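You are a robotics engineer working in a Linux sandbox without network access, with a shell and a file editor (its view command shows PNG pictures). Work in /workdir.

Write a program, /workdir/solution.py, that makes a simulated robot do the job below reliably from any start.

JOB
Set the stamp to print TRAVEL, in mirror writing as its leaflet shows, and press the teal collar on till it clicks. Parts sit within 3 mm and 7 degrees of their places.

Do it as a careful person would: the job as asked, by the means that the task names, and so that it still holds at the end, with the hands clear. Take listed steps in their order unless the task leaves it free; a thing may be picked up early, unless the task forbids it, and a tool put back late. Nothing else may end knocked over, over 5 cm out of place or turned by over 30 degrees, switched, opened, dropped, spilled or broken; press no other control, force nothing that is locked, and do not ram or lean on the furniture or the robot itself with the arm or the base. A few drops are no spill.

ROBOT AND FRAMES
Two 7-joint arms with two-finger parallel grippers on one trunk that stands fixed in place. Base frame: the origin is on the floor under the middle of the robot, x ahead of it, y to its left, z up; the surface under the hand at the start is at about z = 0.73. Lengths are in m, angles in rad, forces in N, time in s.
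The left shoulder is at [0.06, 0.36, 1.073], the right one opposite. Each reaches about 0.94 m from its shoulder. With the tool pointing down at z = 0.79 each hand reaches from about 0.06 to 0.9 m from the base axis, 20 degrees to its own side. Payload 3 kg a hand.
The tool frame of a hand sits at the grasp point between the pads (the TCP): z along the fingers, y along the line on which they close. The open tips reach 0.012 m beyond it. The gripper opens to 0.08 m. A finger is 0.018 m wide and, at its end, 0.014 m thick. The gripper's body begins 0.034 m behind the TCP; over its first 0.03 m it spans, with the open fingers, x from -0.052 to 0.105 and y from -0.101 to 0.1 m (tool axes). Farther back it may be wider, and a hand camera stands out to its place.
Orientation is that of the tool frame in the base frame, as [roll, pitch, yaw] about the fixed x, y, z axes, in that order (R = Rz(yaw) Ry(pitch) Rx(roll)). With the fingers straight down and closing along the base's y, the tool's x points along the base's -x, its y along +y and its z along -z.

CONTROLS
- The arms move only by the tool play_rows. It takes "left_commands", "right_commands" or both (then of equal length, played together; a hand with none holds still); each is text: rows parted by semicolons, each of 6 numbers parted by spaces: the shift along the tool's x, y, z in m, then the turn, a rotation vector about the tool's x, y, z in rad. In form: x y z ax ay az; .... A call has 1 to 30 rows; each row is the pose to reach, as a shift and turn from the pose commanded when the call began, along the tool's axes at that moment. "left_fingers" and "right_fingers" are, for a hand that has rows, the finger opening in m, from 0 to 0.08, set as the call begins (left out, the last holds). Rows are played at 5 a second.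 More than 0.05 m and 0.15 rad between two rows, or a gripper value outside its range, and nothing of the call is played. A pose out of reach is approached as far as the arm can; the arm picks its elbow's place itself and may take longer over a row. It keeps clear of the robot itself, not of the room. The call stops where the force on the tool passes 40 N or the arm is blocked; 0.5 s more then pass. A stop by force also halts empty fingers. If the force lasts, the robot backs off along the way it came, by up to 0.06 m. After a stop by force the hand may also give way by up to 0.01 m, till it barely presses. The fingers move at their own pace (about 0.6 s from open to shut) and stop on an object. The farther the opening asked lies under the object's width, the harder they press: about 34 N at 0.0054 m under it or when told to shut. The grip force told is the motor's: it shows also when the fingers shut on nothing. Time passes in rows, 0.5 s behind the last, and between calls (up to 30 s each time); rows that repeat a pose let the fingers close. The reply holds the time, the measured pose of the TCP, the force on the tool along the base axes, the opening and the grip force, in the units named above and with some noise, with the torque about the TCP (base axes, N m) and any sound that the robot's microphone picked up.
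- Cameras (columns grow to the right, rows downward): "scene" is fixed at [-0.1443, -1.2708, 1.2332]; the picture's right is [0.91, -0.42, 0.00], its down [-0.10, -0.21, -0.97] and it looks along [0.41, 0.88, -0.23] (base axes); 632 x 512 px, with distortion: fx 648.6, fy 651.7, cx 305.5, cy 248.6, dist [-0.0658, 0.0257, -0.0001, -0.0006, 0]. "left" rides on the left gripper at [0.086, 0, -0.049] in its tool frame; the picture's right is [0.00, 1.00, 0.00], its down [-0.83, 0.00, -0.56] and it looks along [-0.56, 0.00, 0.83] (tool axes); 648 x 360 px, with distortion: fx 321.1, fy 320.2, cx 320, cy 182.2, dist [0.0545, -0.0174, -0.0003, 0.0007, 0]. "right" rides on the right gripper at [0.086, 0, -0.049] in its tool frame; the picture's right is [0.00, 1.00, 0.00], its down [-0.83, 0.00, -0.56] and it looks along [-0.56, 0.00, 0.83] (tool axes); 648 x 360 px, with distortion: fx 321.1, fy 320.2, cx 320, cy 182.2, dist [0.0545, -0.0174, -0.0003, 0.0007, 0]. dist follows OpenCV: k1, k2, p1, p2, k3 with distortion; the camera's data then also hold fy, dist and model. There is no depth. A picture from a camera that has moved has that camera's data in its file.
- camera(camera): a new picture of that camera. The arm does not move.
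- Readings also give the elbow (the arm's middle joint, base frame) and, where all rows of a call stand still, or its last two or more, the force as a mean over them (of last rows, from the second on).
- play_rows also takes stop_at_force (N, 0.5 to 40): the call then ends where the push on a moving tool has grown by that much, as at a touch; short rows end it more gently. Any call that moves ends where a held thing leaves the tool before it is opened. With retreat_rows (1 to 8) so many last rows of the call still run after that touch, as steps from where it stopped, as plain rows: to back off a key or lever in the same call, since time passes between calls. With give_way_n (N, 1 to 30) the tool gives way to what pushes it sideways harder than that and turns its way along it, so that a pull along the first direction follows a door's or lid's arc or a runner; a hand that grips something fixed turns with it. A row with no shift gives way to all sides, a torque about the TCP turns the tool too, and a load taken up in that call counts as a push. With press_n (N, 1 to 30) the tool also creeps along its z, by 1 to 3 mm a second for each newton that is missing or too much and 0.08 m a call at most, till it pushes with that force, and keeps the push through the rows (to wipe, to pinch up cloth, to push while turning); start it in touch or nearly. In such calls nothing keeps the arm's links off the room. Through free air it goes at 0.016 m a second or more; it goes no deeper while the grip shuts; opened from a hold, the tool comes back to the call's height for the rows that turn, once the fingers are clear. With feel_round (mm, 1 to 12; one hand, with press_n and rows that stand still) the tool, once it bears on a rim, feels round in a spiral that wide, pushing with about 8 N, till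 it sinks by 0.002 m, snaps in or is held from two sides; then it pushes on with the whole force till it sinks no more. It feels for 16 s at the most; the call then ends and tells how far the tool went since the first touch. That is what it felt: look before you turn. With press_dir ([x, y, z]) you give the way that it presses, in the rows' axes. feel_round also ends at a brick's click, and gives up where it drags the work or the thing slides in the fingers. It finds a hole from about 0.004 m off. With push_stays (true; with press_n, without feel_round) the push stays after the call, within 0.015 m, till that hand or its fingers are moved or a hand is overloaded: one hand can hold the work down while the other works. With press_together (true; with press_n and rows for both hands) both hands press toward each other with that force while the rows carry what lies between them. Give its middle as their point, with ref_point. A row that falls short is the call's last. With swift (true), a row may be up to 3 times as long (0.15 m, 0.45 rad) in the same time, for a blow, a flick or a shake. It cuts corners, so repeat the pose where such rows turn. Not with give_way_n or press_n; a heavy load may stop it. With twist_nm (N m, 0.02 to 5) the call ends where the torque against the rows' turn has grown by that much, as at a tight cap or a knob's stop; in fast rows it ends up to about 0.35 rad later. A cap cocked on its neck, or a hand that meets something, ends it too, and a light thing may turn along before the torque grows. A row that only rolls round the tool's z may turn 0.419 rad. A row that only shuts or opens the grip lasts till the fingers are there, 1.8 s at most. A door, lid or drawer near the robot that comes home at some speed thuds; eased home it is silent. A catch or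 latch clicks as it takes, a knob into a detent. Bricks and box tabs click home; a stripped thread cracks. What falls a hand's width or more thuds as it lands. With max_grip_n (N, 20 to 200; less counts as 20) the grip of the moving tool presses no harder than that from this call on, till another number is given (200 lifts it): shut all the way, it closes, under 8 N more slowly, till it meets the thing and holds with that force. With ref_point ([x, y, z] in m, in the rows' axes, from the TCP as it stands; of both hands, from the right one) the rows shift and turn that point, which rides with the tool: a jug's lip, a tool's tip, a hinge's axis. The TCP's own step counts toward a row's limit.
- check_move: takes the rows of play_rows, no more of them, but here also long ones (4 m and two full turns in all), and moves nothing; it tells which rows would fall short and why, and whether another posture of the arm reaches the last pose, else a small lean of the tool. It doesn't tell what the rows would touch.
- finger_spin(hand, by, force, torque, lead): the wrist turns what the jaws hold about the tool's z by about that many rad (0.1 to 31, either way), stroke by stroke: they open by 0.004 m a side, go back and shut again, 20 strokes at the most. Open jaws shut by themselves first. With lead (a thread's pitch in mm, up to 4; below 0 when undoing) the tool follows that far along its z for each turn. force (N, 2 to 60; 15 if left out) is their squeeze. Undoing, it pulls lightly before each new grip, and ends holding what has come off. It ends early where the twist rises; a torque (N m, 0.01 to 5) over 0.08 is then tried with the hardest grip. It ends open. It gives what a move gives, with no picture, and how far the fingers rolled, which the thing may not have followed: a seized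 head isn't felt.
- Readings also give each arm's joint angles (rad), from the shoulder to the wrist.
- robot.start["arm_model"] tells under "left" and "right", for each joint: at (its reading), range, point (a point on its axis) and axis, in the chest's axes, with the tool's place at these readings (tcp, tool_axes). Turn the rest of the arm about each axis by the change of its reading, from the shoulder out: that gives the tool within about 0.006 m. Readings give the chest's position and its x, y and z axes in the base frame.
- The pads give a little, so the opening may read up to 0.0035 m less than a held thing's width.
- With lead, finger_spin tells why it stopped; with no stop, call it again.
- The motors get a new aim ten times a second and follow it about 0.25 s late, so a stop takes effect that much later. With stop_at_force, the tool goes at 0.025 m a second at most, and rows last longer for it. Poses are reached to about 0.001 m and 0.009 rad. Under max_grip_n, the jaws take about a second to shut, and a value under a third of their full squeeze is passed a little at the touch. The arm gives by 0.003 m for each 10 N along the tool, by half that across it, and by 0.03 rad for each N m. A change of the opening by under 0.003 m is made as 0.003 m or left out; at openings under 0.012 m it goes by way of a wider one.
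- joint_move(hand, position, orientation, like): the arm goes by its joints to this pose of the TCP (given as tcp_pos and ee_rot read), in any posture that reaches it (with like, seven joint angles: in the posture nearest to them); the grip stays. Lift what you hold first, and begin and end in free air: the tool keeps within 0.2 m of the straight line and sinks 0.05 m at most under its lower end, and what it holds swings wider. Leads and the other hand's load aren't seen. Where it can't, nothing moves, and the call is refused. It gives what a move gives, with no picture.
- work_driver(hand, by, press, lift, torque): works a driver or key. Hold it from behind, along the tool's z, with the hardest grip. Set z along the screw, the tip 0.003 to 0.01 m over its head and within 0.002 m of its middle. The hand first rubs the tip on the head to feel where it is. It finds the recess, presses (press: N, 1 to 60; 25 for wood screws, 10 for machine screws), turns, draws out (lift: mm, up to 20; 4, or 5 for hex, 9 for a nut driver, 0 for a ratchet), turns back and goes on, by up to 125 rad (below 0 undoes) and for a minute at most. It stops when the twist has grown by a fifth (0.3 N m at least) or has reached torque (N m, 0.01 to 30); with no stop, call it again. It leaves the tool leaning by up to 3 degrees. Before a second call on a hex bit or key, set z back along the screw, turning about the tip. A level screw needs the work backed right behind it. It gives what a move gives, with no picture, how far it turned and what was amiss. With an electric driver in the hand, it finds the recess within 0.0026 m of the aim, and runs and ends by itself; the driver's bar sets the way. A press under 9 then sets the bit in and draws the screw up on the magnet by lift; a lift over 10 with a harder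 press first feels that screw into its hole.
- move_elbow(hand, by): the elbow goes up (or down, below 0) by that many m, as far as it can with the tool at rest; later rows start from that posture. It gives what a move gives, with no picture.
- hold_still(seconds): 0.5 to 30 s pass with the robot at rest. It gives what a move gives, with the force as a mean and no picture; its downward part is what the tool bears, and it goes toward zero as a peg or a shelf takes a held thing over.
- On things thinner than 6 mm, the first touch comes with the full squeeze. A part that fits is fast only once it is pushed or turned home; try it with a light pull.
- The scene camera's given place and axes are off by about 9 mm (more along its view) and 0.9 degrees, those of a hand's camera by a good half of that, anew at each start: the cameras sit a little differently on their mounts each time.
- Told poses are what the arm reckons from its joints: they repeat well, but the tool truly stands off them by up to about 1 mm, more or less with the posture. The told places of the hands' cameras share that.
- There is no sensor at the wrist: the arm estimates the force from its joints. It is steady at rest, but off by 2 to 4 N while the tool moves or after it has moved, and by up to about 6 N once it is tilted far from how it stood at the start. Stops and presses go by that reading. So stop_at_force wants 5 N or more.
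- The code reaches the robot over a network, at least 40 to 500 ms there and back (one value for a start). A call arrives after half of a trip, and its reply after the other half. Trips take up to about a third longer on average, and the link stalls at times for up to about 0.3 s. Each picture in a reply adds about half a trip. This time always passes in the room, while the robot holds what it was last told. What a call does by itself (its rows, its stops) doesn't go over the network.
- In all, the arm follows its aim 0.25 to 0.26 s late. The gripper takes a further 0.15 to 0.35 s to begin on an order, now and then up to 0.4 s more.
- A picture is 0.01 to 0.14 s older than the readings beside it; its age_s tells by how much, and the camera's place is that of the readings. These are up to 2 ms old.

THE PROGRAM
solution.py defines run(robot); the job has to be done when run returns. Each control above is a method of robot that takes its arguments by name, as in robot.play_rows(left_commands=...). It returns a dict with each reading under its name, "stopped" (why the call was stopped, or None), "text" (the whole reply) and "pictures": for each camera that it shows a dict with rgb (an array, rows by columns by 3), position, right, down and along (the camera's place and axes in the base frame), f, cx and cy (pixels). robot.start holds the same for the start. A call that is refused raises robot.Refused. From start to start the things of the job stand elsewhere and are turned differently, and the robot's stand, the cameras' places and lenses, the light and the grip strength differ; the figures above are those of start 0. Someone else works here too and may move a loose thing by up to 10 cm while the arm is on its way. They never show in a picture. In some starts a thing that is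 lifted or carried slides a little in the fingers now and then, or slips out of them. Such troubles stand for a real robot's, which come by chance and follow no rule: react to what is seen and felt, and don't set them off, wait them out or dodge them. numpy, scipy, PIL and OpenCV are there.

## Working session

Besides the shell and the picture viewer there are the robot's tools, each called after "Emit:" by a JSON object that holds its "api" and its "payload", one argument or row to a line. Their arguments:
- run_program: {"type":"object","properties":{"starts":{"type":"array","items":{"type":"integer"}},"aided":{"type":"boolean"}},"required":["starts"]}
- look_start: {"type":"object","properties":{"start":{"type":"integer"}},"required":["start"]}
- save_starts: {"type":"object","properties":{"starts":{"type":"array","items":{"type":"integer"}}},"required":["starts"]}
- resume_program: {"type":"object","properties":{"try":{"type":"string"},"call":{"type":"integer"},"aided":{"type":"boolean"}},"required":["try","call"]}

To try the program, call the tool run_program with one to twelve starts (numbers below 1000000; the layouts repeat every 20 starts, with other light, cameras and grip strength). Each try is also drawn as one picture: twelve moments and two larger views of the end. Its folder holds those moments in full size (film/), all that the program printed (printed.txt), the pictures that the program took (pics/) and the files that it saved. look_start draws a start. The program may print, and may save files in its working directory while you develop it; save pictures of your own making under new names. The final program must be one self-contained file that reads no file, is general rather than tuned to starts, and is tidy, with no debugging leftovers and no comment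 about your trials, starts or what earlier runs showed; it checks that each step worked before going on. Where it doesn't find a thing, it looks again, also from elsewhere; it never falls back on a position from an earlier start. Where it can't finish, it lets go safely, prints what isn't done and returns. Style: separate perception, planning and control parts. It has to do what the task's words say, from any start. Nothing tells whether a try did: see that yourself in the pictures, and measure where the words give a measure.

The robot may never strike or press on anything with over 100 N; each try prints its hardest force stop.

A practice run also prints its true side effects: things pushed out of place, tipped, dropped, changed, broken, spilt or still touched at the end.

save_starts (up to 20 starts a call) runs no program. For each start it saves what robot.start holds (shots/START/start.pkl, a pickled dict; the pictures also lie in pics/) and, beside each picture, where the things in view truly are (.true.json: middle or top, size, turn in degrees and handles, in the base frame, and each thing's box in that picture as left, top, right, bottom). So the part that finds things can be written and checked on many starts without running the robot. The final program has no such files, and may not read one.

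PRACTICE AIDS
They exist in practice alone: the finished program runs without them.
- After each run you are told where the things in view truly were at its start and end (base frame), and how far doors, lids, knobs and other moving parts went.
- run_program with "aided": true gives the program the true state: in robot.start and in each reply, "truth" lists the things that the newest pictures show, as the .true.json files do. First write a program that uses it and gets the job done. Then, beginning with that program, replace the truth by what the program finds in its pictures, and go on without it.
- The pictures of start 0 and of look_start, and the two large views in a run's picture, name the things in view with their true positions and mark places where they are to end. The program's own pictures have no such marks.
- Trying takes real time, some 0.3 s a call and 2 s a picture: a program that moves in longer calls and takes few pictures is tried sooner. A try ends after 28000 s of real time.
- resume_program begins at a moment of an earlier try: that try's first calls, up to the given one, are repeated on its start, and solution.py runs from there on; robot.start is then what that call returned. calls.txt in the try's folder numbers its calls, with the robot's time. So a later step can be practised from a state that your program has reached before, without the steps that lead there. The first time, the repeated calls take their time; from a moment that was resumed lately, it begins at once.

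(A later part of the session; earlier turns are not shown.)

View /workdir/tmp/miss.png

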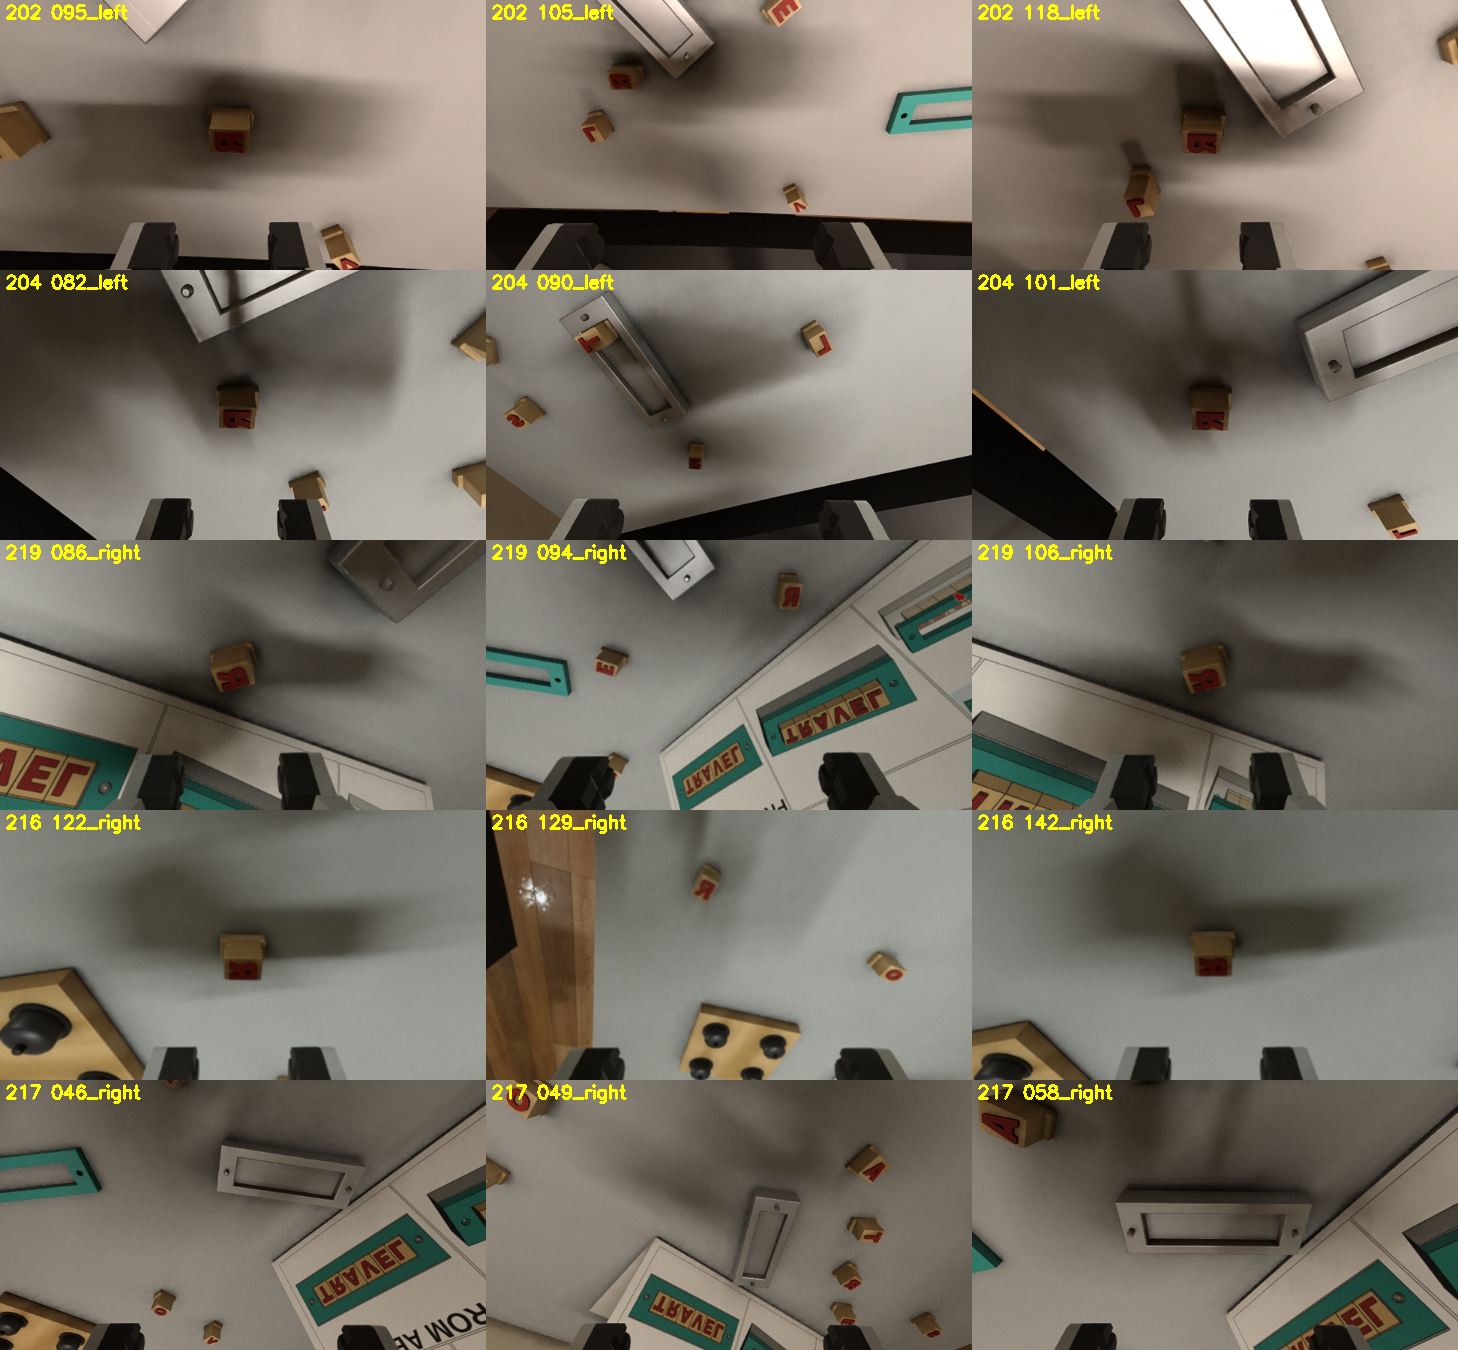

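Emit:
{"api": "run_program", "payload": {
  "starts": [1020,2021,3022,4023,5024,6025,7026,8027,9028,10029]
}}

```text
start 1020: the program ran to its end; ended at 505 s after 228 calls; force stops 0; side effects: none; picture: runs/024_start1020/film.png
truly, at the start (base frame, m): type holder middle [0.379, 0.301, 0.743], turned 78.0 degrees; letter l block middle [0.514, 0.368, 0.744], turned 157.0 degrees; letter e block middle [0.477, 0.194, 0.744], turned -22.0 degrees; letter v block middle [0.372, -0.119, 0.744], turned 53.0 degrees; letter a block middle [0.482, -0.035, 0.744], turned 141.0 degrees; letter r block middle [0.512, -0.096, 0.744], turned -90.0 degrees; letter t block middle [0.505, 0.261, 0.744], turned -155.0 degrees; locking collar middle [0.396, 0.084, 0.734], turned -27.0 degrees; stamp leaflet middle [0.683, 0.057, 0.863], turned -89.0 degrees; letter s block middle [0.502, 0.315, 0.744], turned -85.0 degrees; letter o block middle [0.552, -0.24, 0.744], turned -96.0 degrees
truly, at the end (base frame, m): type holder middle [0.379, 0.302, 0.743], turned 78.0 degrees; letter l block middle [0.37, 0.261, 0.756], turned 78.0 degrees; letter e block middle [0.374, 0.277, 0.756], turned 78.0 degrees; letter v block middle [0.377, 0.293, 0.756], turned 78.0 degrees; letter a block middle [0.381, 0.31, 0.756], turned 78.0 degrees; letter r block middle [0.385, 0.327, 0.756], turned 78.0 degrees; letter t block middle [0.388, 0.344, 0.756], turned 78.0 degrees; locking collar middle [0.379, 0.302, 0.755], turned -102.0 degrees; tape hub middle [0.4, -0.487, 0.757], turned -90.0 degrees; tape hub middle [0.484, -0.487, 0.757], turned -90.0 degrees; tape hub middle [0.4, -0.403, 0.757], turned -90.0 degrees; tape hub middle [0.484, -0.403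, 0.757], turned -90.0 degrees; hub block middle [0.442, -0.445, 0.739], turned -90.0 degrees; letter s block middle [0.502, 0.315, 0.744], turned -85.0 degrees; dispenser leaflet middle [0.731, -0.66, 0.863], turned -90.0 degrees; letter o block middle [0.552, -0.24, 0.744], turned -96.0 degrees
The stamp is set to TRAVEL and its collar has clicked.

start 2021: the program ran to its end; ended at 525 s after 256 calls; force stops 0; side effects: none; picture: runs/024_start2021/film.png
truly, at the start (base frame, m): type holder middle [0.361, 0.008, 0.743], turned 69.0 degrees; letter l block middle [0.414, 0.267, 0.744], turned 97.0 degrees; letter e block middle [0.45, 0.072, 0.744], turned -10.0 degrees; letter v block middle [0.611, 0.002, 0.744], turned -7.0 degrees; letter a block middle [0.279, 0.048, 0.744], turned -107.0 degrees; letter r block middle [0.62, -0.061, 0.744], turned -176.0 degrees; letter t block middle [0.484, 0.148, 0.744], turned 173.0 degrees; locking collar middle [0.365, -0.228, 0.734], turned -154.0 degrees; stamp leaflet middle [0.757, -0.032, 0.863], turned -86.0 degrees; letter o block middle [0.552, -0.24, 0.744], turned -96.0 degrees; letter s block middle [0.502, 0.315, 0.744], turned -85.0 degrees; tape hub middle [0.484, -0.403, 0.757], turned -90.0 degrees; tape hub middle [0.4, -0.403, 0.757], turned -90.0 degrees; hub block middle [0.442, -0.445, 0.739], turned -90.0 degrees; tape hub middle [0.484, -0.487, 0.757], turned -90.0 degrees
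truly, at the end (base frame, m): type holder middle [0.361, 0.008, 0.743], turned 69.0 degrees; letter l block middle [0.346, -0.032, 0.756], turned 69.0 degrees; letter e block middle [0.352, -0.017, 0.756], turned 69.0 degrees; letter v block middle [0.358, -0.001, 0.756], turned 69.0 degrees; letter a block middle [0.364, 0.016, 0.756], turned 69.0 degrees; letter r block middle [0.37, 0.032, 0.756], turned 69.0 degrees; letter t block middle [0.376, 0.047, 0.756], turned 69.0 degrees; locking collar middle [0.361, 0.008, 0.755], turned -111.0 degrees; tape hub middle [0.4, -0.487, 0.757], turned -90.0 degrees; tape hub middle [0.484, -0.487, 0.757], turned -90.0 degrees; tape hub middle [0.4, -0.403, 0.757], turned -90.0 degrees; tape hub middle [0.484, -0.403, 0.757], turned -90.0 degrees; hub block middle [0.442, -0.445, 0.739], turned -90.0 degrees; letter s block middle [0.502, 0.315, 0.744], turned -85.0 degrees; dispenser leaflet middle [0.731, -0.66, 0.863], turned -90.0 degrees; letter o block middle [0.552, -0.24, 0.744], turned -96.0 degrees
Again, as the R does not stand as it seemed to.
Again, as the collar slipped out of the fingers.
Again, as the collar slipped out of the fingers.
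The stamp is set to TRAVEL and its collar has clicked.

start 3022: the program ran to its end; ended at 488 s after 280 calls; force stops 0; side effects: none; picture: runs/024_start3022/film.png
truly, at the start (base frame, m): type holder middle [0.509, 0.192, 0.743], turned 44.0 degrees; letter l block middle [0.383, 0.249, 0.744], turned 105.0 degrees; letter e block middle [0.504, 0.076, 0.744], turned 44.0 degrees; letter v block middle [0.282, 0.016, 0.744], turned 132.0 degrees; letter a block middle [0.618, 0.102, 0.744], turned -57.0 degrees; letter r block middle [0.397, 0.121, 0.744], turned 2.0 degrees; letter t block middle [0.697, 0.346, 0.744], turned 154.0 degrees; locking collar middle [0.418, -0.13, 0.734], turned -82.0 degrees; letter s block middle [0.502, 0.415, 0.744], turned -85.0 degrees; letter o block middle [0.552, -0.14, 0.744], turned -96.0 degrees; stamp leaflet middle [0.757, 0.094, 0.863], turned -88.0 degrees; tape hub middle [0.484, -0.303, 0.757], turned -90.0 degrees; tape hub middle [0.4, -0.303, 0.757], turned -90.0 degrees; hub block middle [0.442, -0.345, 0.739], turned -90.0 degrees
truly, at the end (base frame, m): type holder middle [0.509, 0.192, 0.743], turned 44.0 degrees; letter l block middle [0.478, 0.163, 0.756], turned 43.0 degrees; letter e block middle [0.49, 0.174, 0.756], turned 43.0 degrees; letter v block middle [0.502, 0.185, 0.756], turned 43.0 degrees; letter a block middle [0.515, 0.198, 0.756], turned 43.0 degrees; letter r block middle [0.528, 0.21, 0.756], turned 43.0 degrees; letter t block middle [0.54, 0.221, 0.756], turned 43.0 degrees; locking collar middle [0.509, 0.192, 0.755], turned -137.0 degrees; tape hub middle [0.4, -0.387, 0.757], turned -90.0 degrees; tape hub middle [0.484, -0.387,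 0.757], turned -90.0 degrees; letter s block middle [0.502, 0.415, 0.744], turned -85.0 degrees; hub block middle [0.442, -0.345, 0.739], turned -90.0 degrees; tape hub middle [0.4, -0.303, 0.757], turned -90.0 degrees; tape hub middle [0.484, -0.303, 0.757], turned -90.0 degrees; dispenser leaflet middle [0.731, -0.56, 0.863], turned -90.0 degrees
Again, as the fingers did not find the T.
Again, as the A has slid in the fingers.
Again, as the A has slid in the fingers.
The stamp is set to TRAVEL and its collar has clicked.

start 4023: the program ran to its end; ended at 492 s after 237 calls; force stops 0; side effects: none; picture: runs/024_start4023/film.png
truly, at the start (base frame, m): type holder middle [0.508, -0.035, 0.743], turned 156.0 degrees; letter l block middle [0.535, 0.104, 0.744], turned 36.0 degrees; letter e block middle [0.349, 0.096, 0.744], turned 142.0 degrees; letter v block middle [0.327, -0.31, 0.744], turned 86.0 degrees; letter a block middle [0.55, -0.119, 0.744], turned -45.0 degrees; letter r block middle [0.645, -0.229, 0.744], turned 146.0 degrees; letter t block middle [0.468, 0.114, 0.744], turned -99.0 degrees; locking collar middle [0.395, -0.192, 0.734], turned -29.0 degrees; letter s block middle [0.552, 0.215, 0.744], turned -85.0 degrees; letter o block middle [0.602, -0.34, 0.744], turned -96.0 degrees; stamp leaflet middle [0.78, 0.047, 0.863], turned -104.0 degrees; tape hub middle [0.534, -0.503, 0.757], turned -90.0 degrees; tape hub middle [0.45, -0.503, 0.757], turned -90.0 degrees; hub block middle [0.492, -0.545, 0.739], turned -90.0 degrees; tape hub middle [0.534, -0.587, 0.757], turned -90.0 degrees
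truly, at the end (base frame, m): type holder middle [0.508, -0.035, 0.743], turned 156.0 degrees; letter l block middle [0.547, -0.052, 0.756], turned 157.0 degrees; letter e block middle [0.532, -0.045, 0.756], turned 157.0 degrees; letter v block middle [0.516, -0.039, 0.756], turned 156.0 degrees; letter a block middle [0.5, -0.031, 0.756], turned 156.0 degrees; letter r block middle [0.484, -0.024, 0.756], turned 156.0 degrees; letter t block middle [0.469, -0.018, 0.756], turned 156.0 degrees; locking collar middle [0.508, -0.035, 0.755], turned -23.0 degrees; tape hub middle [0.45, -0.503, 0.757], turned -90.0 degrees; tape hub middle [0.45, -0.587, 0.757], turned -90.0 degrees; tape hub middle [0.534, -0.503, 0.757], turned -90.0 degrees; hub block middle [0.492, -0.545, 0.739], turned -90.0 degrees; tape hub middle [0.534, -0.587, 0.757], turned -90.0 degrees; letter o block middle [0.602, -0.34, 0.744], turned -96.0 degrees
The stamp is set to TRAVEL and its collar has clicked.

start 5024: the program ran to its end; ended at 588 s after 269 calls; force stops 0; side effects: none; picture: runs/024_start5024/film.png
truly, at the start (base frame, m): type holder middle [0.503, 0.173, 0.743], turned 4.0 degrees; letter l block middle [0.466, -0.004, 0.744], turned -77.0 degrees; letter e block middle [0.572, 0.299, 0.744], turned 49.0 degrees; letter v block middle [0.584, 0.092, 0.744], turned 129.0 degrees; letter a block middle [0.595, -0.034, 0.744], turned -83.0 degrees; letter r block middle [0.44, 0.098, 0.744], turned 68.0 degrees; letter t block middle [0.349, 0.029, 0.744], turned -55.0 degrees; locking collar middle [0.425, -0.2, 0.734], turned -7.0 degrees; letter o block middle [0.552, -0.24, 0.744], turned -96.0 degrees; stamp leaflet middle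 [0.747, 0.09, 0.863], turned -96.0 degrees; letter s block middle [0.502, 0.315, 0.744], turned -85.0 degrees; hub block middle [0.442, -0.445, 0.739], turned -90.0 degrees
truly, at the end (base frame, m): type holder middle [0.503, 0.173, 0.743], turned 4.0 degrees; letter l block middle [0.461, 0.171, 0.756], turned 4.0 degrees; letter e block middle [0.476, 0.172, 0.756], turned 4.0 degrees; letter v block middle [0.493, 0.173, 0.756], turned 4.0 degrees; letter a block middle [0.511, 0.174, 0.756], turned 4.0 degrees; letter r block middle [0.528, 0.175, 0.756], turned 4.0 degrees; letter t block middle [0.545, 0.176, 0.756], turned 4.0 degrees; locking collar middle [0.503, 0.173, 0.755], turned -176.0 degrees; tape hub middle [0.4, -0.487, 0.757], turned -90.0 degrees; tape hub middle [0.484, -0.487, 0.757], turned -90.0 degrees; tape hub middle [0.4, -0.403, 0.757], turned -90.0 degrees; tape hub middle [0.484, -0.403, 0.757], turned -90.0 degrees; hub block middle [0.442, -0.445, 0.739], turned -90.0 degrees; letter s block middle [0.502, 0.315, 0.744], turned -85.0 degrees; dispenser leaflet middle [0.731, -0.66, 0.863], turned -90.0 degrees; letter o block middle [0.552, -0.24, 0.744], turned -96.0 degrees
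Again, as the fingers did not find the A.
The stamp is set to TRAVEL and its collar has clicked.

start 6025: the program ran to its end; ended at 471 s after 244 calls; force stops 0; side effects: none; picture: runs/024_start6025/film.png
truly, at the start (base frame, m): type holder middle [0.417, 0.039, 0.743], turned -63.0 degrees; letter l block middle [0.458, 0.27, 0.744], turned 114.0 degrees; letter e block middle [0.606, 0.319, 0.744], turned -171.0 degrees; letter v block middle [0.565, -0.068, 0.744], turned -175.0 degrees; letter a block middle [0.568, 0.027, 0.744], turned -31.0 degrees; letter r block middle [0.551, 0.147, 0.744], turned -117.0 degrees; letter t block middle [0.678, 0.286, 0.744], turned -75.0 degrees; locking collar middle [0.372, -0.201, 0.734], turned -179.0 degrees; letter s block middle [0.502, 0.315, 0.744], turned -85.0 degrees; letter o block middle [0.552, -0.24, 0.744], turned -96.0 degrees; stamp leaflet middle [0.776, 0.011, 0.863], turned -94.0 degrees; tape hub middle [0.484, -0.403, 0.757], turned -90.0 degrees; hub block middle [0.442, -0.445, 0.739], turned -90.0 degrees; tape hub middle [0.484, -0.487, 0.757], turned -90.0 degrees
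truly, at the end (base frame, m): type holder middle [0.466, 0.109, 0.743], turned -64.0 degrees; letter l block middle [0.485, 0.072, 0.756], turned 116.0 degrees; letter e block middle [0.478, 0.086, 0.756], turned 116.0 degrees; letter v block middle [0.47, 0.101, 0.756], turned 116.0 degrees; letter a block middle [0.462, 0.117, 0.756], turned 116.0 degrees; letter r block middle [0.455, 0.132, 0.756], turned 116.0 degrees; letter t block middle [0.447, 0.147, 0.756], turned 116.0 degrees; locking collar middle [0.466, 0.109, 0.755], turned -64.0 degrees; tape hub middle [0.4, -0.487, 0.757], turned -90.0 degrees; tape hub middle [0.484, -0.487, 0.757], turned -90.0 degrees; tape hub middle [0.4, -0.403, 0.757], turned -90.0 degrees; tape hub middle [0.484, -0.403, 0.757], turned -90.0 degrees; hub block middle [0.442, -0.445, 0.739], turned -90.0 degrees; letter s block middle [0.502, 0.315, 0.744], turned -85.0 degrees; dispenser leaflet middle [0.731, -0.66, 0.863], turned -90.0 degrees; letter o block middle [0.552, -0.24, 0.744], turned -96.0 degrees
Again, as the holder was not where it had been.
The stamp is set to TRAVEL and its collar has clicked.

start 7026: the program ran to its end; ended at 493 s after 246 calls; force stops 0; side effects: none; picture: runs/024_start7026/film.png
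truly, at the start (base frame, m): type holder middle [0.471, 0.124, 0.743], turned -54.0 degrees; letter l block middle [0.469, 0.003, 0.744], turned -129.0 degrees; letter e block middle [0.596, -0.187, 0.744], turned 168.0 degrees; letter v block middle [0.521, 0.019, 0.744], turned -23.0 degrees; letter a block middle [0.591, 0.259, 0.744], turned -113.0 degrees; letter r block middle [0.433, -0.072, 0.744], turned -29.0 degrees; letter t block middle [0.561, 0.178, 0.744], turned -17.0 degrees; locking collar middle [0.456, -0.18, 0.734], turned 83.0 degrees; letter s block middle [0.502, 0.265, 0.744], turned -85.0 degrees; stamp leaflet middle [0.739, -0.012, 0.863], turned -85.0 degrees; letter o block middle [0.552, -0.29, 0.744], turned -96.0 degrees
truly, at the end (base frame, m): type holder middle [0.471, 0.124, 0.743], turned -53.0 degrees; letter l block middle [0.497, 0.09, 0.756], turned 127.0 degrees; letter e block middle [0.487, 0.104, 0.756], turned 127.0 degrees; letter v block middle [0.477, 0.117, 0.756], turned 127.0 degrees; letter a block middle [0.466, 0.131, 0.756], turned 127.0 degrees; letter r block middle [0.456, 0.145, 0.756], turned 127.0 degrees; letter t block middle [0.446, 0.158, 0.756], turned 127.0 degrees; locking collar middle [0.471, 0.124, 0.755], turned 127.0 degrees; tape hub middle [0.4, -0.537, 0.757], turned -90.0 degrees; tape hub middle [0.4, -0.453, 0.757], turned -90.0 degrees; tape hub middle [0.484, -0.537, 0.757], turned -90.0 degrees; tape hub middle [0.484, -0.453, 0.757], turned -90.0 degrees; hub block middle [0.442, -0.495, 0.739], turned -90.0 degrees; letter o block middle [0.552, -0.29, 0.744], turned -96.0 degrees; letter s block middle [0.502, 0.265, 0.744], turned -85.0 degrees
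Again, as the V slipped out of the fingers.
The stamp is set to TRAVEL and its collar has clicked.

start 8027: the program ran to its end; ended at 390 s after 211 calls; force stops 0; side effects: none; picture: runs/024_start8027/film.png
truly, at the start (base frame, m): type holder middle [0.438, 0.046, 0.743], turned -130.0 degrees; letter l block middle [0.52, 0.224, 0.744], turned -146.0 degrees; letter e block middle [0.461, 0.19, 0.744], turned -67.0 degrees; letter v block middle [0.447, -0.053, 0.744], turned 121.0 degrees; letter a block middle [0.396, 0.232, 0.744], turned -136.0 degrees; letter r block middle [0.404, 0.175, 0.744], turned -13.0 degrees; letter t block middle [0.387, 0.388, 0.744], turned -102.0 degrees; locking collar middle [0.379, -0.152, 0.734], turned 126.0 degrees; letter s block middle [0.502, 0.415, 0.744], turned -85.0 degrees; letter o block middle [0.552, -0.14, 0.744], turned -96.0 degrees; stamp leaflet middle [0.721, 0.218, 0.863], turned -98.0 degrees; hub block middle [0.442, -0.345, 0.739], turned -90.0 degrees
truly, at the end (base frame, m): type holder middle [0.438, 0.046, 0.743], turned -130.0 degrees; letter l block middle [0.411, 0.013, 0.756], turned 50.0 degrees; letter e block middle [0.421, 0.026, 0.756], turned 50.0 degrees; letter v block middle [0.432, 0.039, 0.756], turned 50.0 degrees; letter a block middle [0.443, 0.053, 0.756], turned 50.0 degrees; letter r block middle [0.454, 0.066, 0.756], turned 50.0 degrees; letter t block middle [0.465, 0.078, 0.756], turned 50.0 degrees; locking collar middle [0.438, 0.046, 0.755], turned 50.0 degrees; tape hub middle [0.4, -0.387, 0.757], turned -90.0 degrees; tape hub middle [0.484, -0.387, 0.757], turned -90.0 degrees; letter s block middle [0.502, 0.415,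 0.744], turned -85.0 degrees; hub block middle [0.442, -0.345, 0.739], turned -90.0 degrees; tape hub middle [0.4, -0.303, 0.757], turned -90.0 degrees; tape hub middle [0.484, -0.303, 0.757], turned -90.0 degrees; dispenser leaflet middle [0.731, -0.56, 0.863], turned -90.0 degrees
The stamp is set to TRAVEL and its collar has clicked.

start 9028: the program ran to its end; ended at 662 s after 311 calls; force stops 0; side effects: none; picture: runs/024_start9028/film.png
truly, at the start (base frame, m): type holder middle [0.462, 0.134, 0.743], turned -60.0 degrees; letter l block middle [0.435, 0.258, 0.744], turned -54.0 degrees; letter e block middle [0.612, 0.253, 0.744], turned -112.0 degrees; letter v block middle [0.615, 0.199, 0.744], turned 69.0 degrees; letter a block middle [0.629, -0.053, 0.744], turned 112.0 degrees; letter r block middle [0.569, 0.151, 0.744], turned 142.0 degrees; letter t block middle [0.719, 0.326, 0.744], turned 8.0 degrees; locking collar middle [0.438, -0.126, 0.734], turned -117.0 degrees; letter s block middle [0.552, 0.315, 0.744], turned -85.0 degrees; letter o block middle [0.602, -0.24, 0.744], turned -96.0 degrees; stamp leaflet middle [0.823, 0.042, 0.863], turned -85.0 degrees; tape hub middle [0.534, -0.403, 0.757], turned -90.0 degrees
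truly, at the end (base frame, m): type holder middle [0.462, 0.134, 0.743], turned -60.0 degrees; letter l block middle [0.484, 0.098, 0.756], turned 121.0 degrees; letter e block middle [0.476, 0.111, 0.756], turned 120.0 degrees; letter v block middle [0.467, 0.126, 0.756], turned 120.0 degrees; letter a block middle [0.458, 0.142, 0.756], turned 120.0 degrees; letter r block middle [0.449, 0.156, 0.756], turned 120.0 degrees; letter t block middle [0.441, 0.171, 0.756], turned 120.0 degrees; locking collar middle [0.462, 0.134, 0.755], turned -60.0 degrees; tape hub middle [0.45, -0.487, 0.757], turned -90.0 degrees; tape hub middle [0.45, -0.403, 0.757], turned -90.0 degrees; tape hub middle [0.534, -0.487, 0.757], turned -90.0 degrees; hub block middle [0.492, -0.445, 0.739], turned -90.0 degrees; tape hub middle [0.534, -0.403, 0.757], turned -90.0 degrees; letter s block middle [0.552, 0.315, 0.744], turned -85.0 degrees
Again, as the A slipped out of the fingers.
Again, as the A does not stand as it seemed to.
The stamp is set to TRAVEL and its collar has clicked.

start 10029: the program ran to its end; ended at 531 s after 254 calls; force stops 0; side effects: none; picture: runs/024_start10029/film.png
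truly, at the start (base frame, m): type holder middle [0.464, -0.201, 0.743], turned -99.0 degrees; letter l block middle [0.598, 0.292, 0.744], turned 29.0 degrees; letter e block middle [0.679, 0.318, 0.744], turned 38.0 degrees; letter v block middle [0.433, -0.098, 0.744], turned 175.0 degrees; letter a block middle [0.423, -0.025, 0.744], turned 36.0 degrees; letter r block middle [0.37, 0.049, 0.744], turned 178.0 degrees; letter t block middle [0.415, 0.127, 0.744], turned 32.0 degrees; locking collar middle [0.525, 0.185, 0.734], turned 66.0 degrees; letter s block middle [0.502, 0.315, 0.744], turned -85.0 degrees; stamp leaflet middle [0.762, 0.026, 0.863], turned -103.0 degrees; letter o block middle [0.552, -0.24, 0.744], turned -96.0 degrees; tape hub middle [0.484, -0.403, 0.757], turned -90.0 degrees; tape hub middle [0.4, -0.403, 0.757], turned -90.0 degrees; tape hub middle [0.484, -0.487, 0.757], turned -90.0 degrees; hub block middle [0.442, -0.445, 0.739], turned -90.0 degrees
truly, at the end (base frame, m): type holder middle [0.412, -0.262, 0.743], turned -100.0 degrees; letter l block middle [0.404, -0.304, 0.756], turned 80.0 degrees; letter e block middle [0.407, -0.288, 0.756], turned 80.0 degrees; letter v block middle [0.41, -0.271, 0.756], turned 80.0 degrees; letter a block middle [0.413, -0.254, 0.756], turned 80.0 degrees; letter r block middle [0.416, -0.237, 0.756], turned 80.0 degrees; letter t block middle [0.419, -0.22, 0.756], turned 80.0 degrees; locking collar middle [0.412, -0.262, 0.755], turned 80.0 degrees; tape hub middle [0.4, -0.487, 0.757], turned -90.0 degrees; tape hub middle [0.484, -0.487, 0.757], turned -90.0 degrees; tape hub middle [0.4, -0.403, 0.757], turned -90.0 degrees; tape hub middle [0.484, -0.403, 0.757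], turned -90.0 degrees; hub block middle [0.442, -0.445, 0.739], turned -90.0 degrees; letter s block middle [0.502, 0.315, 0.744], turned -85.0 degrees; dispenser leaflet middle [0.731, -0.66, 0.863], turned -90.0 degrees; letter o block middle [0.552, -0.24, 0.744], turned -96.0 degrees
Again, as the holder was not where it had been.
The stamp is set to TRAVEL and its collar has clicked.
```

Emit:
{"api": "run_program", "payload": {
  "starts": [11030,22031,33032,44033,55034,66035,77036,88037,99038,110039]
}}

```text
start 11030: the program ran to its end; ended at 465 s after 231 calls; force stops 0; side effects: none; picture: runs/025_start11030/film.png
truly, at the start (base frame, m): type holder middle [0.454, -0.071, 0.743], turned 7.0 degrees; letter l block middle [0.537, 0.153, 0.744], turned -104.0 degrees; letter e block middle [0.459, 0.198, 0.744], turned -28.0 degrees; letter v block middle [0.565, 0.097, 0.744], turned 148.0 degrees; letter a block middle [0.306, 0.253, 0.744], turned -127.0 degrees; letter r block middle [0.334, 0.149, 0.744], turned 84.0 degrees; letter t block middle [0.623, 0.445, 0.744], turned -40.0 degrees; locking collar middle [0.433, 0.067, 0.734], turned -169.0 degrees; letter s block middle [0.502, 0.415, 0.744], turned -85.0 degrees; letter o block middle [0.552, -0.14, 0.744], turned -96.0 degrees; tape hub middle [0.4, -0.303, 0.757], turned -90.0 degrees; stamp leaflet middle [0.713, 0.154, 0.863], turned -89.0 degrees; tape hub middle [0.484, -0.303, 0.757], turned -90.0 degrees; hub block middle [0.442, -0.345, 0.739], turned -90.0 degrees
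truly, at the end (base frame, m): type holder middle [0.454, -0.071, 0.743], turned 7.0 degrees; letter l block middle [0.412, -0.077, 0.756], turned 7.0 degrees; letter e block middle [0.428, -0.074, 0.756], turned 7.0 degrees; letter v block middle [0.445, -0.072, 0.756], turned 7.0 degrees; letter a block middle [0.463, -0.07, 0.756], turned 7.0 degrees; letter r block middle [0.48, -0.068, 0.756], turned 7.0 degrees; letter t block middle [0.496, -0.066, 0.756], turned 7.0 degrees; locking collar middle [0.454, -0.071, 0.755], turned -173.0 degrees; tape hub middle [0.4, -0.387, 0.757], turned -90.0 degrees; tape hub middle [0.484, -0.387, 0.757], turned -90.0 degrees; letter s block middle [0.502, 0.415, 0.744], turned -85.0 degrees; hub block middle [0.442, -0.345, 0.739], turned -90.0 degrees; tape hub middle [0.4, -0.303, 0.757], turned -90.0 degrees; tape hub middle [0.484, -0.303, 0.757], turned -90.0 degrees; dispenser leaflet middle [0.731, -0.56, 0.863], turned -90.0 degrees
The stamp is set to TRAVEL and its collar has clicked.

start 22031: the program ran to its end; ended at 451 s after 227 calls; force stops 0; side effects: none; picture: runs/025_start22031/film.png
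truly, at the start (base frame, m): type holder middle [0.476, 0.126, 0.743], turned -117.0 degrees; letter l block middle [0.328, 0.051, 0.744], turned 53.0 degrees; letter e block middle [0.492, 0.24, 0.744], turned 152.0 degrees; letter v block middle [0.45, -0.041, 0.744], turned 72.0 degrees; letter a block middle [0.567, 0.262, 0.744], turned 104.0 degrees; letter r block middle [0.565, 0.075, 0.744], turned -161.0 degrees; letter t block middle [0.59, 0.364, 0.744], turned 46.0 degrees; locking collar middle [0.578, -0.056, 0.734], turned 96.0 degrees; stamp leaflet middle [0.747, 0.152, 0.863], turned -84.0 degrees; letter s block middle [0.502, 0.365, 0.744], turned -85.0 degrees; letter o block middle [0.552, -0.19, 0.744], turned -96.0 degrees
truly, at the end (base frame, m): type holder middle [0.476, 0.126, 0.743], turned -117.0 degrees; letter l block middle [0.457, 0.089, 0.756], turned 63.0 degrees; letter e block middle [0.465, 0.103, 0.756], turned 63.0 degrees; letter v block middle [0.472, 0.118, 0.756], turned 63.0 degrees; letter a block middle [0.48, 0.134, 0.756], turned 63.0 degrees; letter r block middle [0.488, 0.149, 0.756], turned 63.0 degrees; letter t block middle [0.496, 0.164, 0.756], turned 63.0 degrees; locking collar middle [0.476, 0.126, 0.755], turned 63.0 degrees; tape hub middle [0.4, -0.437, 0.757], turned -90.0 degrees; tape hub middle [0.484, -0.437, 0.757], turned -90.0 degrees; tape hub middle [0.4, -0.353, 0.757], turned -90.0 degrees; hub block middle [0.442, -0.395, 0.739], turned -90.0 degrees; tape hub middle [0.484, -0.353, 0.757], turned -90.0 degrees; letter s block middle [0.502, 0.365, 0.744], turned -85.0 degrees; dispenser leaflet middle [0.731, -0.61, 0.863], turned -90.0 degrees
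The stamp is set to TRAVEL and its collar has clicked.

start 33032: the program ran to its end; ended at 433 s after 232 calls; force stops 0; side effects: none; picture: runs/025_start33032/film.png
truly, at the start (base frame, m): type holder middle [0.611, 0.251, 0.743], turned 95.0 degrees; letter l block middle [0.429, 0.219, 0.744], turned -115.0 degrees; letter e block middle [0.633, 0.373, 0.744], turned -115.0 degrees; letter v block middle [0.648, 0.146, 0.744], turned 153.0 degrees; letter a block middle [0.609, 0.059, 0.744], turned -52.0 degrees; letter r block middle [0.545, 0.24, 0.744], turned 83.0 degrees; letter t block middle [0.502, 0.275, 0.744], turned 157.0 degrees; locking collar middle [0.449, 0.003, 0.734], turned 101.0 degrees; letter o block middle [0.602, -0.14, 0.744], turned -96.0 degrees; letter s block middle [0.552, 0.415, 0.744], turned -85.0 degrees; stamp leaflet middle [0.82, 0.124, 0.863], turned -100.0 degrees; tape hub middle [0.534, -0.303, 0.757], turned -90.0 degrees; hub block middle [0.492, -0.345, 0.739], turned -90.0 degrees
truly, at the end (base frame, m): type holder middle [0.611, 0.252, 0.743], turned 95.0 degrees; letter l block middle [0.615, 0.21, 0.756], turned 95.0 degrees; letter e block middle [0.613, 0.226, 0.756], turned 95.0 degrees; letter v block middle [0.612, 0.242, 0.756], turned 95.0 degrees; letter a block middle [0.61, 0.26, 0.756], turned 95.0 degrees; letter r block middle [0.609, 0.277, 0.756], turned 95.0 degrees; letter t block middle [0.608, 0.294, 0.756], turned 95.0 degrees; locking collar middle [0.611, 0.252, 0.755], turned 95.0 degrees; tape hub middle [0.45, -0.387, 0.757], turned -90.0 degrees; tape hub middle [0.534, -0.387, 0.757], turned -90.0 degrees; letter s block middle [0.552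, 0.415, 0.744], turned -85.0 degrees; tape hub middle [0.45, -0.303, 0.757], turned -90.0 degrees; hub block middle [0.492, -0.345, 0.739], turned -90.0 degrees; tape hub middle [0.534, -0.303, 0.757], turned -90.0 degrees; dispenser leaflet middle [0.781, -0.56, 0.863], turned -90.0 degrees
Again, as the fingers did not find the A.
The stamp is set to TRAVEL and its collar has clicked.

start 44033: the program ran to its end; ended at 500 s after 271 calls; force stops 0; side effects: none; picture: runs/025_start44033/film.png
truly, at the start (base frame, m): type holder middle [0.476, 0.156, 0.743], turned -94.0 degrees; letter l block middle [0.402, 0.262, 0.744], turned -3.0 degrees; letter e block middle [0.591, 0.255, 0.744], turned -172.0 degrees; letter v block middle [0.62, 0.181, 0.744], turned 87.0 degrees; letter a block middle [0.553, 0.152, 0.744], turned 137.0 degrees; letter r block middle [0.482, 0.044, 0.744], turned -97.0 degrees; letter t block middle [0.546, 0.234, 0.744], turned -101.0 degrees; locking collar middle [0.566, -0.011, 0.734], turned 71.0 degrees; letter s block middle [0.552, 0.415, 0.744], turned -85.0 degrees; letter o block middle [0.602, -0.14, 0.744], turned -96.0 degrees; tape hub middle [0.534, -0.303, 0.757], turned -90.0 degrees; tape hub middle [0.45, -0.303, 0.757], turned -90.0 degrees; hub block middle [0.492, -0.345, 0.739], turned -90.0 degrees; tape hub middle [0.534, -0.387, 0.757], turned -90.0 degrees; tape hub middle [0.45, -0.387, 0.757], turned -90.0 degrees; stamp leaflet middle [0.799, 0.205, 0.863], turned -80.0 degrees
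truly, at the end (base frame, m): type holder middle [0.476, 0.156, 0.743], turned -94.0 degrees; letter l block middle [0.473, 0.114, 0.756], turned 86.0 degrees; letter e block middle [0.475, 0.13, 0.756], turned 86.0 degrees; letter v block middle [0.476, 0.147, 0.756], turned 86.0 degrees; letter a block middle [0.477, 0.165, 0.756], turned 86.0 degrees; letter r block middle [0.478, 0.182, 0.756], turned 86.0 degrees; letter t block middle [0.48, 0.199, 0.756], turned 86.0 degrees; locking collar middle [0.476, 0.156, 0.755], turned 86.0 degrees; tape hub middle [0.45, -0.387, 0.757], turned -90.0 degrees; tape hub middle [0.534, -0.387, 0.757], turned -90.0 degrees; letter s block middle [0.552, 0.415, 0.744], turned -85.0 degrees; tape hub middle [0.45, -0.303, 0.757], turned -90.0 degrees; hub block middle [0.492, -0.345, 0.739], turned -90.0 degrees; tape hub middle [0.534, -0.303, 0.757], turned -90.0 degrees; dispenser leaflet middle [0.781, -0.56, 0.863], turned -90.0 degrees
Again, as the R slipped out of the fingers.
The stamp is set to TRAVEL and its collar has clicked.

start 55034: the program ran to its end; ended at 607 s after 314 calls; force stops 0; side effects: none; picture: runs/025_start55034/film.png
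truly, at the start (base frame, m): type holder middle [0.381, 0.055, 0.743], turned -171.0 degrees; letter l block middle [0.559, 0.203, 0.744], turned -16.0 degrees; letter e block middle [0.565, 0.054, 0.744], turned -102.0 degrees; letter v block middle [0.482, -0.012, 0.744], turned -145.0 degrees; letter a block middle [0.599, 0.139, 0.744], turned -36.0 degrees; letter r block middle [0.485, 0.075, 0.744], turned 83.0 degrees; letter t block middle [0.495, -0.097, 0.744], turned -146.0 degrees; locking collar middle [0.404, -0.206, 0.734], turned 25.0 degrees; letter s block middle [0.502, 0.315, 0.744], turned -85.0 degrees; letter o block middle [0.552, -0.24, 0.744], turned -96.0 degrees; stamp leaflet middle [0.777, 0.069, 0.863], turned -91.0 degrees; tape hub middle [0.484, -0.403, 0.757], turned -90.0 degrees; tape hub middle [0.4, -0.403, 0.757], turned -90.0 degrees; hub block middle [0.442, -0.445, 0.739], turned -90.0 degrees
truly, at the end (base frame, m): type holder middle [0.381, 0.055, 0.743], turned -171.0 degrees; letter l block middle [0.341, 0.049, 0.756], turned 9.0 degrees; letter e block middle [0.356, 0.051, 0.756], turned 9.0 degrees; letter v block middle [0.372, 0.053, 0.756], turned 9.0 degrees; letter a block middle [0.39, 0.056, 0.756], turned 9.0 degrees; letter r block middle [0.407, 0.059, 0.756], turned 9.0 degrees; letter t block middle [0.423, 0.061, 0.756], turned 9.0 degrees; locking collar middle [0.381, 0.055, 0.755], turned 9.0 degrees; tape hub middle [0.4, -0.487, 0.757], turned -90.0 degrees; tape hub middle [0.484, -0.487, 0.757], turned -90.0 degrees; tape hub middle [0.4, -0.403, 0.757], turned -90.0 degrees; tape hub middle [0.484, -0.403, 0.757], turned -90.0 degrees; hub block middle [0.442, -0.445, 0.739], turned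 -90.0 degrees; letter s block middle [0.502, 0.315, 0.744], turned -85.0 degrees; dispenser leaflet middle [0.731, -0.66, 0.863], turned -90.0 degrees; letter o block middle [0.552, -0.24, 0.744], turned -96.0 degrees
Again, as the fingers did not find the T.
The stamp is set to TRAVEL and its collar has clicked.

start 66035: the program ran to its end; ended at 502 s after 247 calls; force stops 0; side effects: none; picture: runs/025_start66035/film.png
truly, at the start (base frame, m): type holder middle [0.375, -0.014, 0.743], turned 178.0 degrees; letter l block middle [0.443, 0.066, 0.744], turned 62.0 degrees; letter e block middle [0.502, 0.096, 0.744], turned -109.0 degrees; letter v block middle [0.571, 0.083, 0.744], turned -105.0 degrees; letter a block middle [0.504, 0.042, 0.744], turned 89.0 degrees; letter r block middle [0.47, -0.249, 0.744], turned -120.0 degrees; letter t block middle [0.48, 0.215, 0.744], turned 57.0 degrees; locking collar middle [0.322, -0.167, 0.734], turned 105.0 degrees; letter s block middle [0.502, 0.265, 0.744], turned -85.0 degrees; letter o block middle [0.552, -0.29, 0.744], turned -96.0 degrees; stamp leaflet middle [0.745, 0.087, 0.863], turned -83.0 degrees
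truly, at the end (base frame, m): type holder middle [0.414, -0.085, 0.743], turned -179.0 degrees; letter l block middle [0.373, -0.086, 0.756], turned 1.0 degrees; letter e block middle [0.388, -0.085, 0.756], turned 1.0 degrees; letter v block middle [0.404, -0.085, 0.756], turned 1.0 degrees; letter a block middle [0.422, -0.085, 0.756], turned 1.0 degrees; letter r block middle [0.44, -0.085, 0.756], turned 1.0 degrees; letter t block middle [0.456, -0.084, 0.756], turned 1.0 degrees; locking collar middle [0.414, -0.085, 0.755], turned 1.0 degrees; tape hub middle [0.4, -0.537, 0.757], turned -90.0 degrees; tape hub middle [0.4, -0.453, 0.757], turned -90.0 degrees; tape hub middle [0.484, -0.537, 0.757], turned -90.0 degrees; tape hub middle [0.484, -0.453, 0.757], turned -90.0 degrees; hub block middle [0.442, -0.495, 0.739], turned -90.0 degrees; letter o block middle [0.552, -0.29, 0.744], turned -96.0 degrees; letter s block middle [0.502, 0.265, 0.744], turned -85.0 degrees
Again, as the holder was not where it had been.
The stamp is set to TRAVEL and its collar has clicked.

start 77036: the program ran to its end; ended at 460 s after 237 calls; force stops 0; side effects: none; picture: runs/025_start77036/film.png
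truly, at the start (base frame, m): type holder middle [0.556, 0.009, 0.743], turned 112.0 degrees; letter l block middle [0.567, -0.111, 0.744], turned -89.0 degrees; letter e block middle [0.531, 0.255, 0.744], turned -171.0 degrees; letter v block middle [0.499, -0.106, 0.744], turned 80.0 degrees; letter a block middle [0.456, -0.037, 0.744], turned 12.0 degrees; letter r block middle [0.422, -0.356, 0.744], turned -12.0 degrees; letter t block middle [0.633, -0.172, 0.744], turned 21.0 degrees; locking collar middle [0.388, -0.076, 0.734], turned -74.0 degrees; letter o block middle [0.602, -0.34, 0.744], turned -96.0 degrees; stamp leaflet middle [0.792, -0.074, 0.863], turned -96.0 degrees; letter s block middle [0.552, 0.215, 0.744], turned -85.0 degrees; tape hub middle [0.534, -0.503, 0.757], turned -90.0 degrees; tape hub middle [0.45, -0.503, 0.757], turned -90.0 degrees; hub block middle [0.492, -0.545, 0.739], turned -90.0 degrees
truly, at the end (base frame, m): type holder middle [0.556, 0.009, 0.743], turned 112.0 degrees; letter l block middle [0.572, -0.03, 0.756], turned 112.0 degrees; letter e block middle [0.566, -0.015, 0.756], turned 112.0 degrees; letter v block middle [0.559, 0.001, 0.756], turned 112.0 degrees; letter a block middle [0.553, 0.018, 0.756], turned 112.0 degrees; letter r block middle [0.546, 0.033, 0.756], turned 112.0 degrees; letter t block middle [0.54, 0.049, 0.756], turned 112.0 degrees; locking collar middle [0.556, 0.009, 0.755], turned -68.0 degrees; tape hub middle [0.45, -0.503, 0.757], turned -90.0 degrees; tape hub middle [0.534, -0.503, 0.757], turned -90.0 degrees; hub block middle [0.492, -0.545, 0.739], turned -90.0 degrees; letter o block middle [0.602, -0.34, 0.744], turned -96.0 degrees
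The stamp is set to TRAVEL and its collar has clicked.

start 88037: the program ran to its end; ended at 443 s after 247 calls; force stops 0; side effects: none; picture: runs/025_start88037/film.png
truly, at the start (base frame, m): type holder middle [0.537, -0.097, 0.743], turned -141.0 degrees; letter l block middle [0.346, 0.126, 0.744], turned -32.0 degrees; letter e block middle [0.564, 0.149, 0.744], turned -152.0 degrees; letter v block middle [0.652, -0.306, 0.744], turned -6.0 degrees; letter a block middle [0.411, -0.029, 0.744], turned 93.0 degrees; letter r block middle [0.513, 0.087, 0.744], turned 94.0 degrees; letter t block middle [0.455, 0.038, 0.744], turned 36.0 degrees; locking collar middle [0.346, -0.209, 0.734], turned -133.0 degrees; letter s block middle [0.502, 0.265, 0.744], turned -85.0 degrees; stamp leaflet middle [0.725, 0.071, 0.863], turned -91.0 degrees; letter o block middle [0.552, -0.29, 0.744], turned -96.0 degrees; tape hub middle [0.484, -0.453, 0.757], turned -90.0 degrees; tape hub middle [0.4, -0.453, 0.757], turned -90.0 degrees; hub block middle [0.442, -0.495, 0.739], turned -90.0 degrees
truly, at the end (base frame, m): type holder middle [0.538, -0.097, 0.743], turned -141.0 degrees; letter l block middle [0.505, -0.123, 0.756], turned 39.0 degrees; letter e block middle [0.517, -0.113, 0.756], turned 39.0 degrees; letter v block middle [0.53, -0.102, 0.756], turned 39.0 degrees; letter a block middle [0.544, -0.091, 0.756], turned 39.0 degrees; letter r block middle [0.557, -0.08, 0.756], turned 39.0 degrees; letter t block middle [0.57, -0.07, 0.756], turned 39.0 degrees; locking collar middle [0.538, -0.097, 0.755], turned -141.0 degrees; tape hub middle [0.4, -0.537, 0.757], turned -90.0 degrees; tape hub middle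 [0.4, -0.453, 0.757], turned -90.0 degrees; tape hub middle [0.484, -0.537, 0.757], turned -90.0 degrees; tape hub middle [0.484, -0.453, 0.757], turned -90.0 degrees; hub block middle [0.442, -0.495, 0.739], turned -90.0 degrees; letter o block middle [0.552, -0.29, 0.744], turned -96.0 degrees; letter s block middle [0.502, 0.265, 0.744], turned -85.0 degrees
Again, as the R does not stand as it seemed to.
The stamp is set to TRAVEL and its collar has clicked.

start 99038: the program ran to its end; ended at 566 s after 250 calls; force stops 0; side effects: none; picture: runs/025_start99038/film.png
truly, at the start (base frame, m): type holder middle [0.509, 0.033, 0.743], turned 97.0 degrees; letter l block middle [0.383, 0.139, 0.744], turned -48.0 degrees; letter e block middle [0.506, 0.164, 0.744], turned -87.0 degrees; letter v block middle [0.445, -0.266, 0.744], turned -124.0 degrees; letter a block middle [0.524, 0.367, 0.744], turned -116.0 degrees; letter r block middle [0.453, -0.12, 0.744], turned -41.0 degrees; letter t block middle [0.373, 0.21, 0.744], turned 158.0 degrees; locking collar middle [0.352, -0.111, 0.734], turned 62.0 degrees; stamp leaflet middle [0.673, 0.138, 0.863], turned -95.0 degrees; letter s block middle [0.502, 0.315, 0.744], turned -85.0 degrees; letter o block middle [0.552, -0.24, 0.744], turned -96.0 degrees; tape hub middle [0.484, -0.403, 0.757], turned -90.0 degrees
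truly, at the end (base frame, m): type holder middle [0.469, 0.032, 0.743], turned 97.0 degrees; letter l block middle [0.474, -0.009, 0.756], turned 97.0 degrees; letter e block middle [0.472, 0.006, 0.756], turned 97.0 degrees; letter v block middle [0.47, 0.023, 0.756], turned 97.0 degrees; letter a block middle [0.468, 0.04, 0.756], turned 97.0 degrees; letter r block middle [0.466, 0.058, 0.756], turned 97.0 degrees; letter t block middle [0.464, 0.074, 0.756], turned 97.0 degrees; locking collar middle [0.469, 0.032, 0.755], turned 97.0 degrees; tape hub middle [0.4, -0.487, 0.757], turned -90.0 degrees; tape hub middle [0.484, -0.487, 0.757], turned -90.0 degrees; tape hub middle [0.4, -0.403, 0.757], turned -90.0 degrees; tape hub middle [0.484, -0.403, 0.757], turned -90.0 degrees; hub block middle [0.442, -0.445, 0.739], turned -90.0 degrees; letter s block middle [0.502, 0.315, 0.744], turned -85.0 degrees; dispenser leaflet middle [0.731, -0.66, 0.863], turned -90.0 degrees; letter o block middle [0.552, -0.24, 0.744], turned -96.0 degrees
The stamp is set to TRAVEL and its collar has clicked.

start 110039: the program ran to its end; ended at 460 s after 246 calls; force stops 0; side effects: none; picture: runs/025_start110039/film.png
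truly, at the start (base frame, m): type holder middle [0.417, 0.06, 0.743], turned -13.0 degrees; letter l block middle [0.299, 0.029, 0.744], turned 158.0 degrees; letter e block middle [0.464, -0.078, 0.744], turned -72.0 degrees; letter v block middle [0.46, 0.243, 0.744], turned -63.0 degrees; letter a block middle [0.302, 0.114, 0.744], turned 56.0 degrees; letter r block middle [0.55, 0.002, 0.744], turned 41.0 degrees; letter t block middle [0.528, 0.207, 0.744], turned 141.0 degrees; locking collar middle [0.379, -0.171, 0.734], turned 28.0 degrees; letter o block middle [0.552, -0.24, 0.744], turned -96.0 degrees; stamp leaflet middle [0.694, 0.02, 0.863], turned -92.0 degrees; letter s block middle [0.502, 0.315, 0.744], turned -85.0 degrees; tape hub middle [0.484, -0.403, 0.757], turned -90.0 degrees; tape hub middle [0.4, -0.403, 0.757], turned -90.0 degrees; hub block middle [0.442, -0.445, 0.739], turned -90.0 degrees
truly, at the end (base frame, m): type holder middle [0.417, 0.06, 0.743], turned -14.0 degrees; letter l block middle [0.458, 0.05, 0.756], turned 166.0 degrees; letter e block middle [0.442, 0.054, 0.756], turned 167.0 degrees; letter v block middle [0.426, 0.058, 0.756], turned 167.0 degrees; letter a block middle [0.408, 0.062, 0.756], turned 166.0 degrees; letter r block middle [0.391, 0.067, 0.756], turned 166.0 degrees; letter t block middle [0.375, 0.07, 0.756], turned 166.0 degrees; locking collar middle [0.417, 0.06, 0.755], turned 166.0 degrees; tape hub middle [0.4, -0.487, 0.757], turned -90.0 degrees; tape hub middle [0.484, -0.487, 0.757], turned -90.0 degrees; tape hub middle [0.4, -0.403, 0.757], turned -90.0 degrees; tape hub middle [0.484, -0.403, 0.757], turned -90.0 degrees; hub block middle [0.442, -0.445, 0.739], turned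 -90.0 degrees; letter s block middle [0.502, 0.315, 0.744], turned -85.0 degrees; dispenser leaflet middle [0.731, -0.66, 0.863], turned -90.0 degrees; letter o block middle [0.552, -0.24, 0.744], turned -96.0 degrees
Again, as the T does not stand as it seemed to.
Again, as the T does not stand as it seemed to.
The stamp is set to TRAVEL and its collar has clicked.
```

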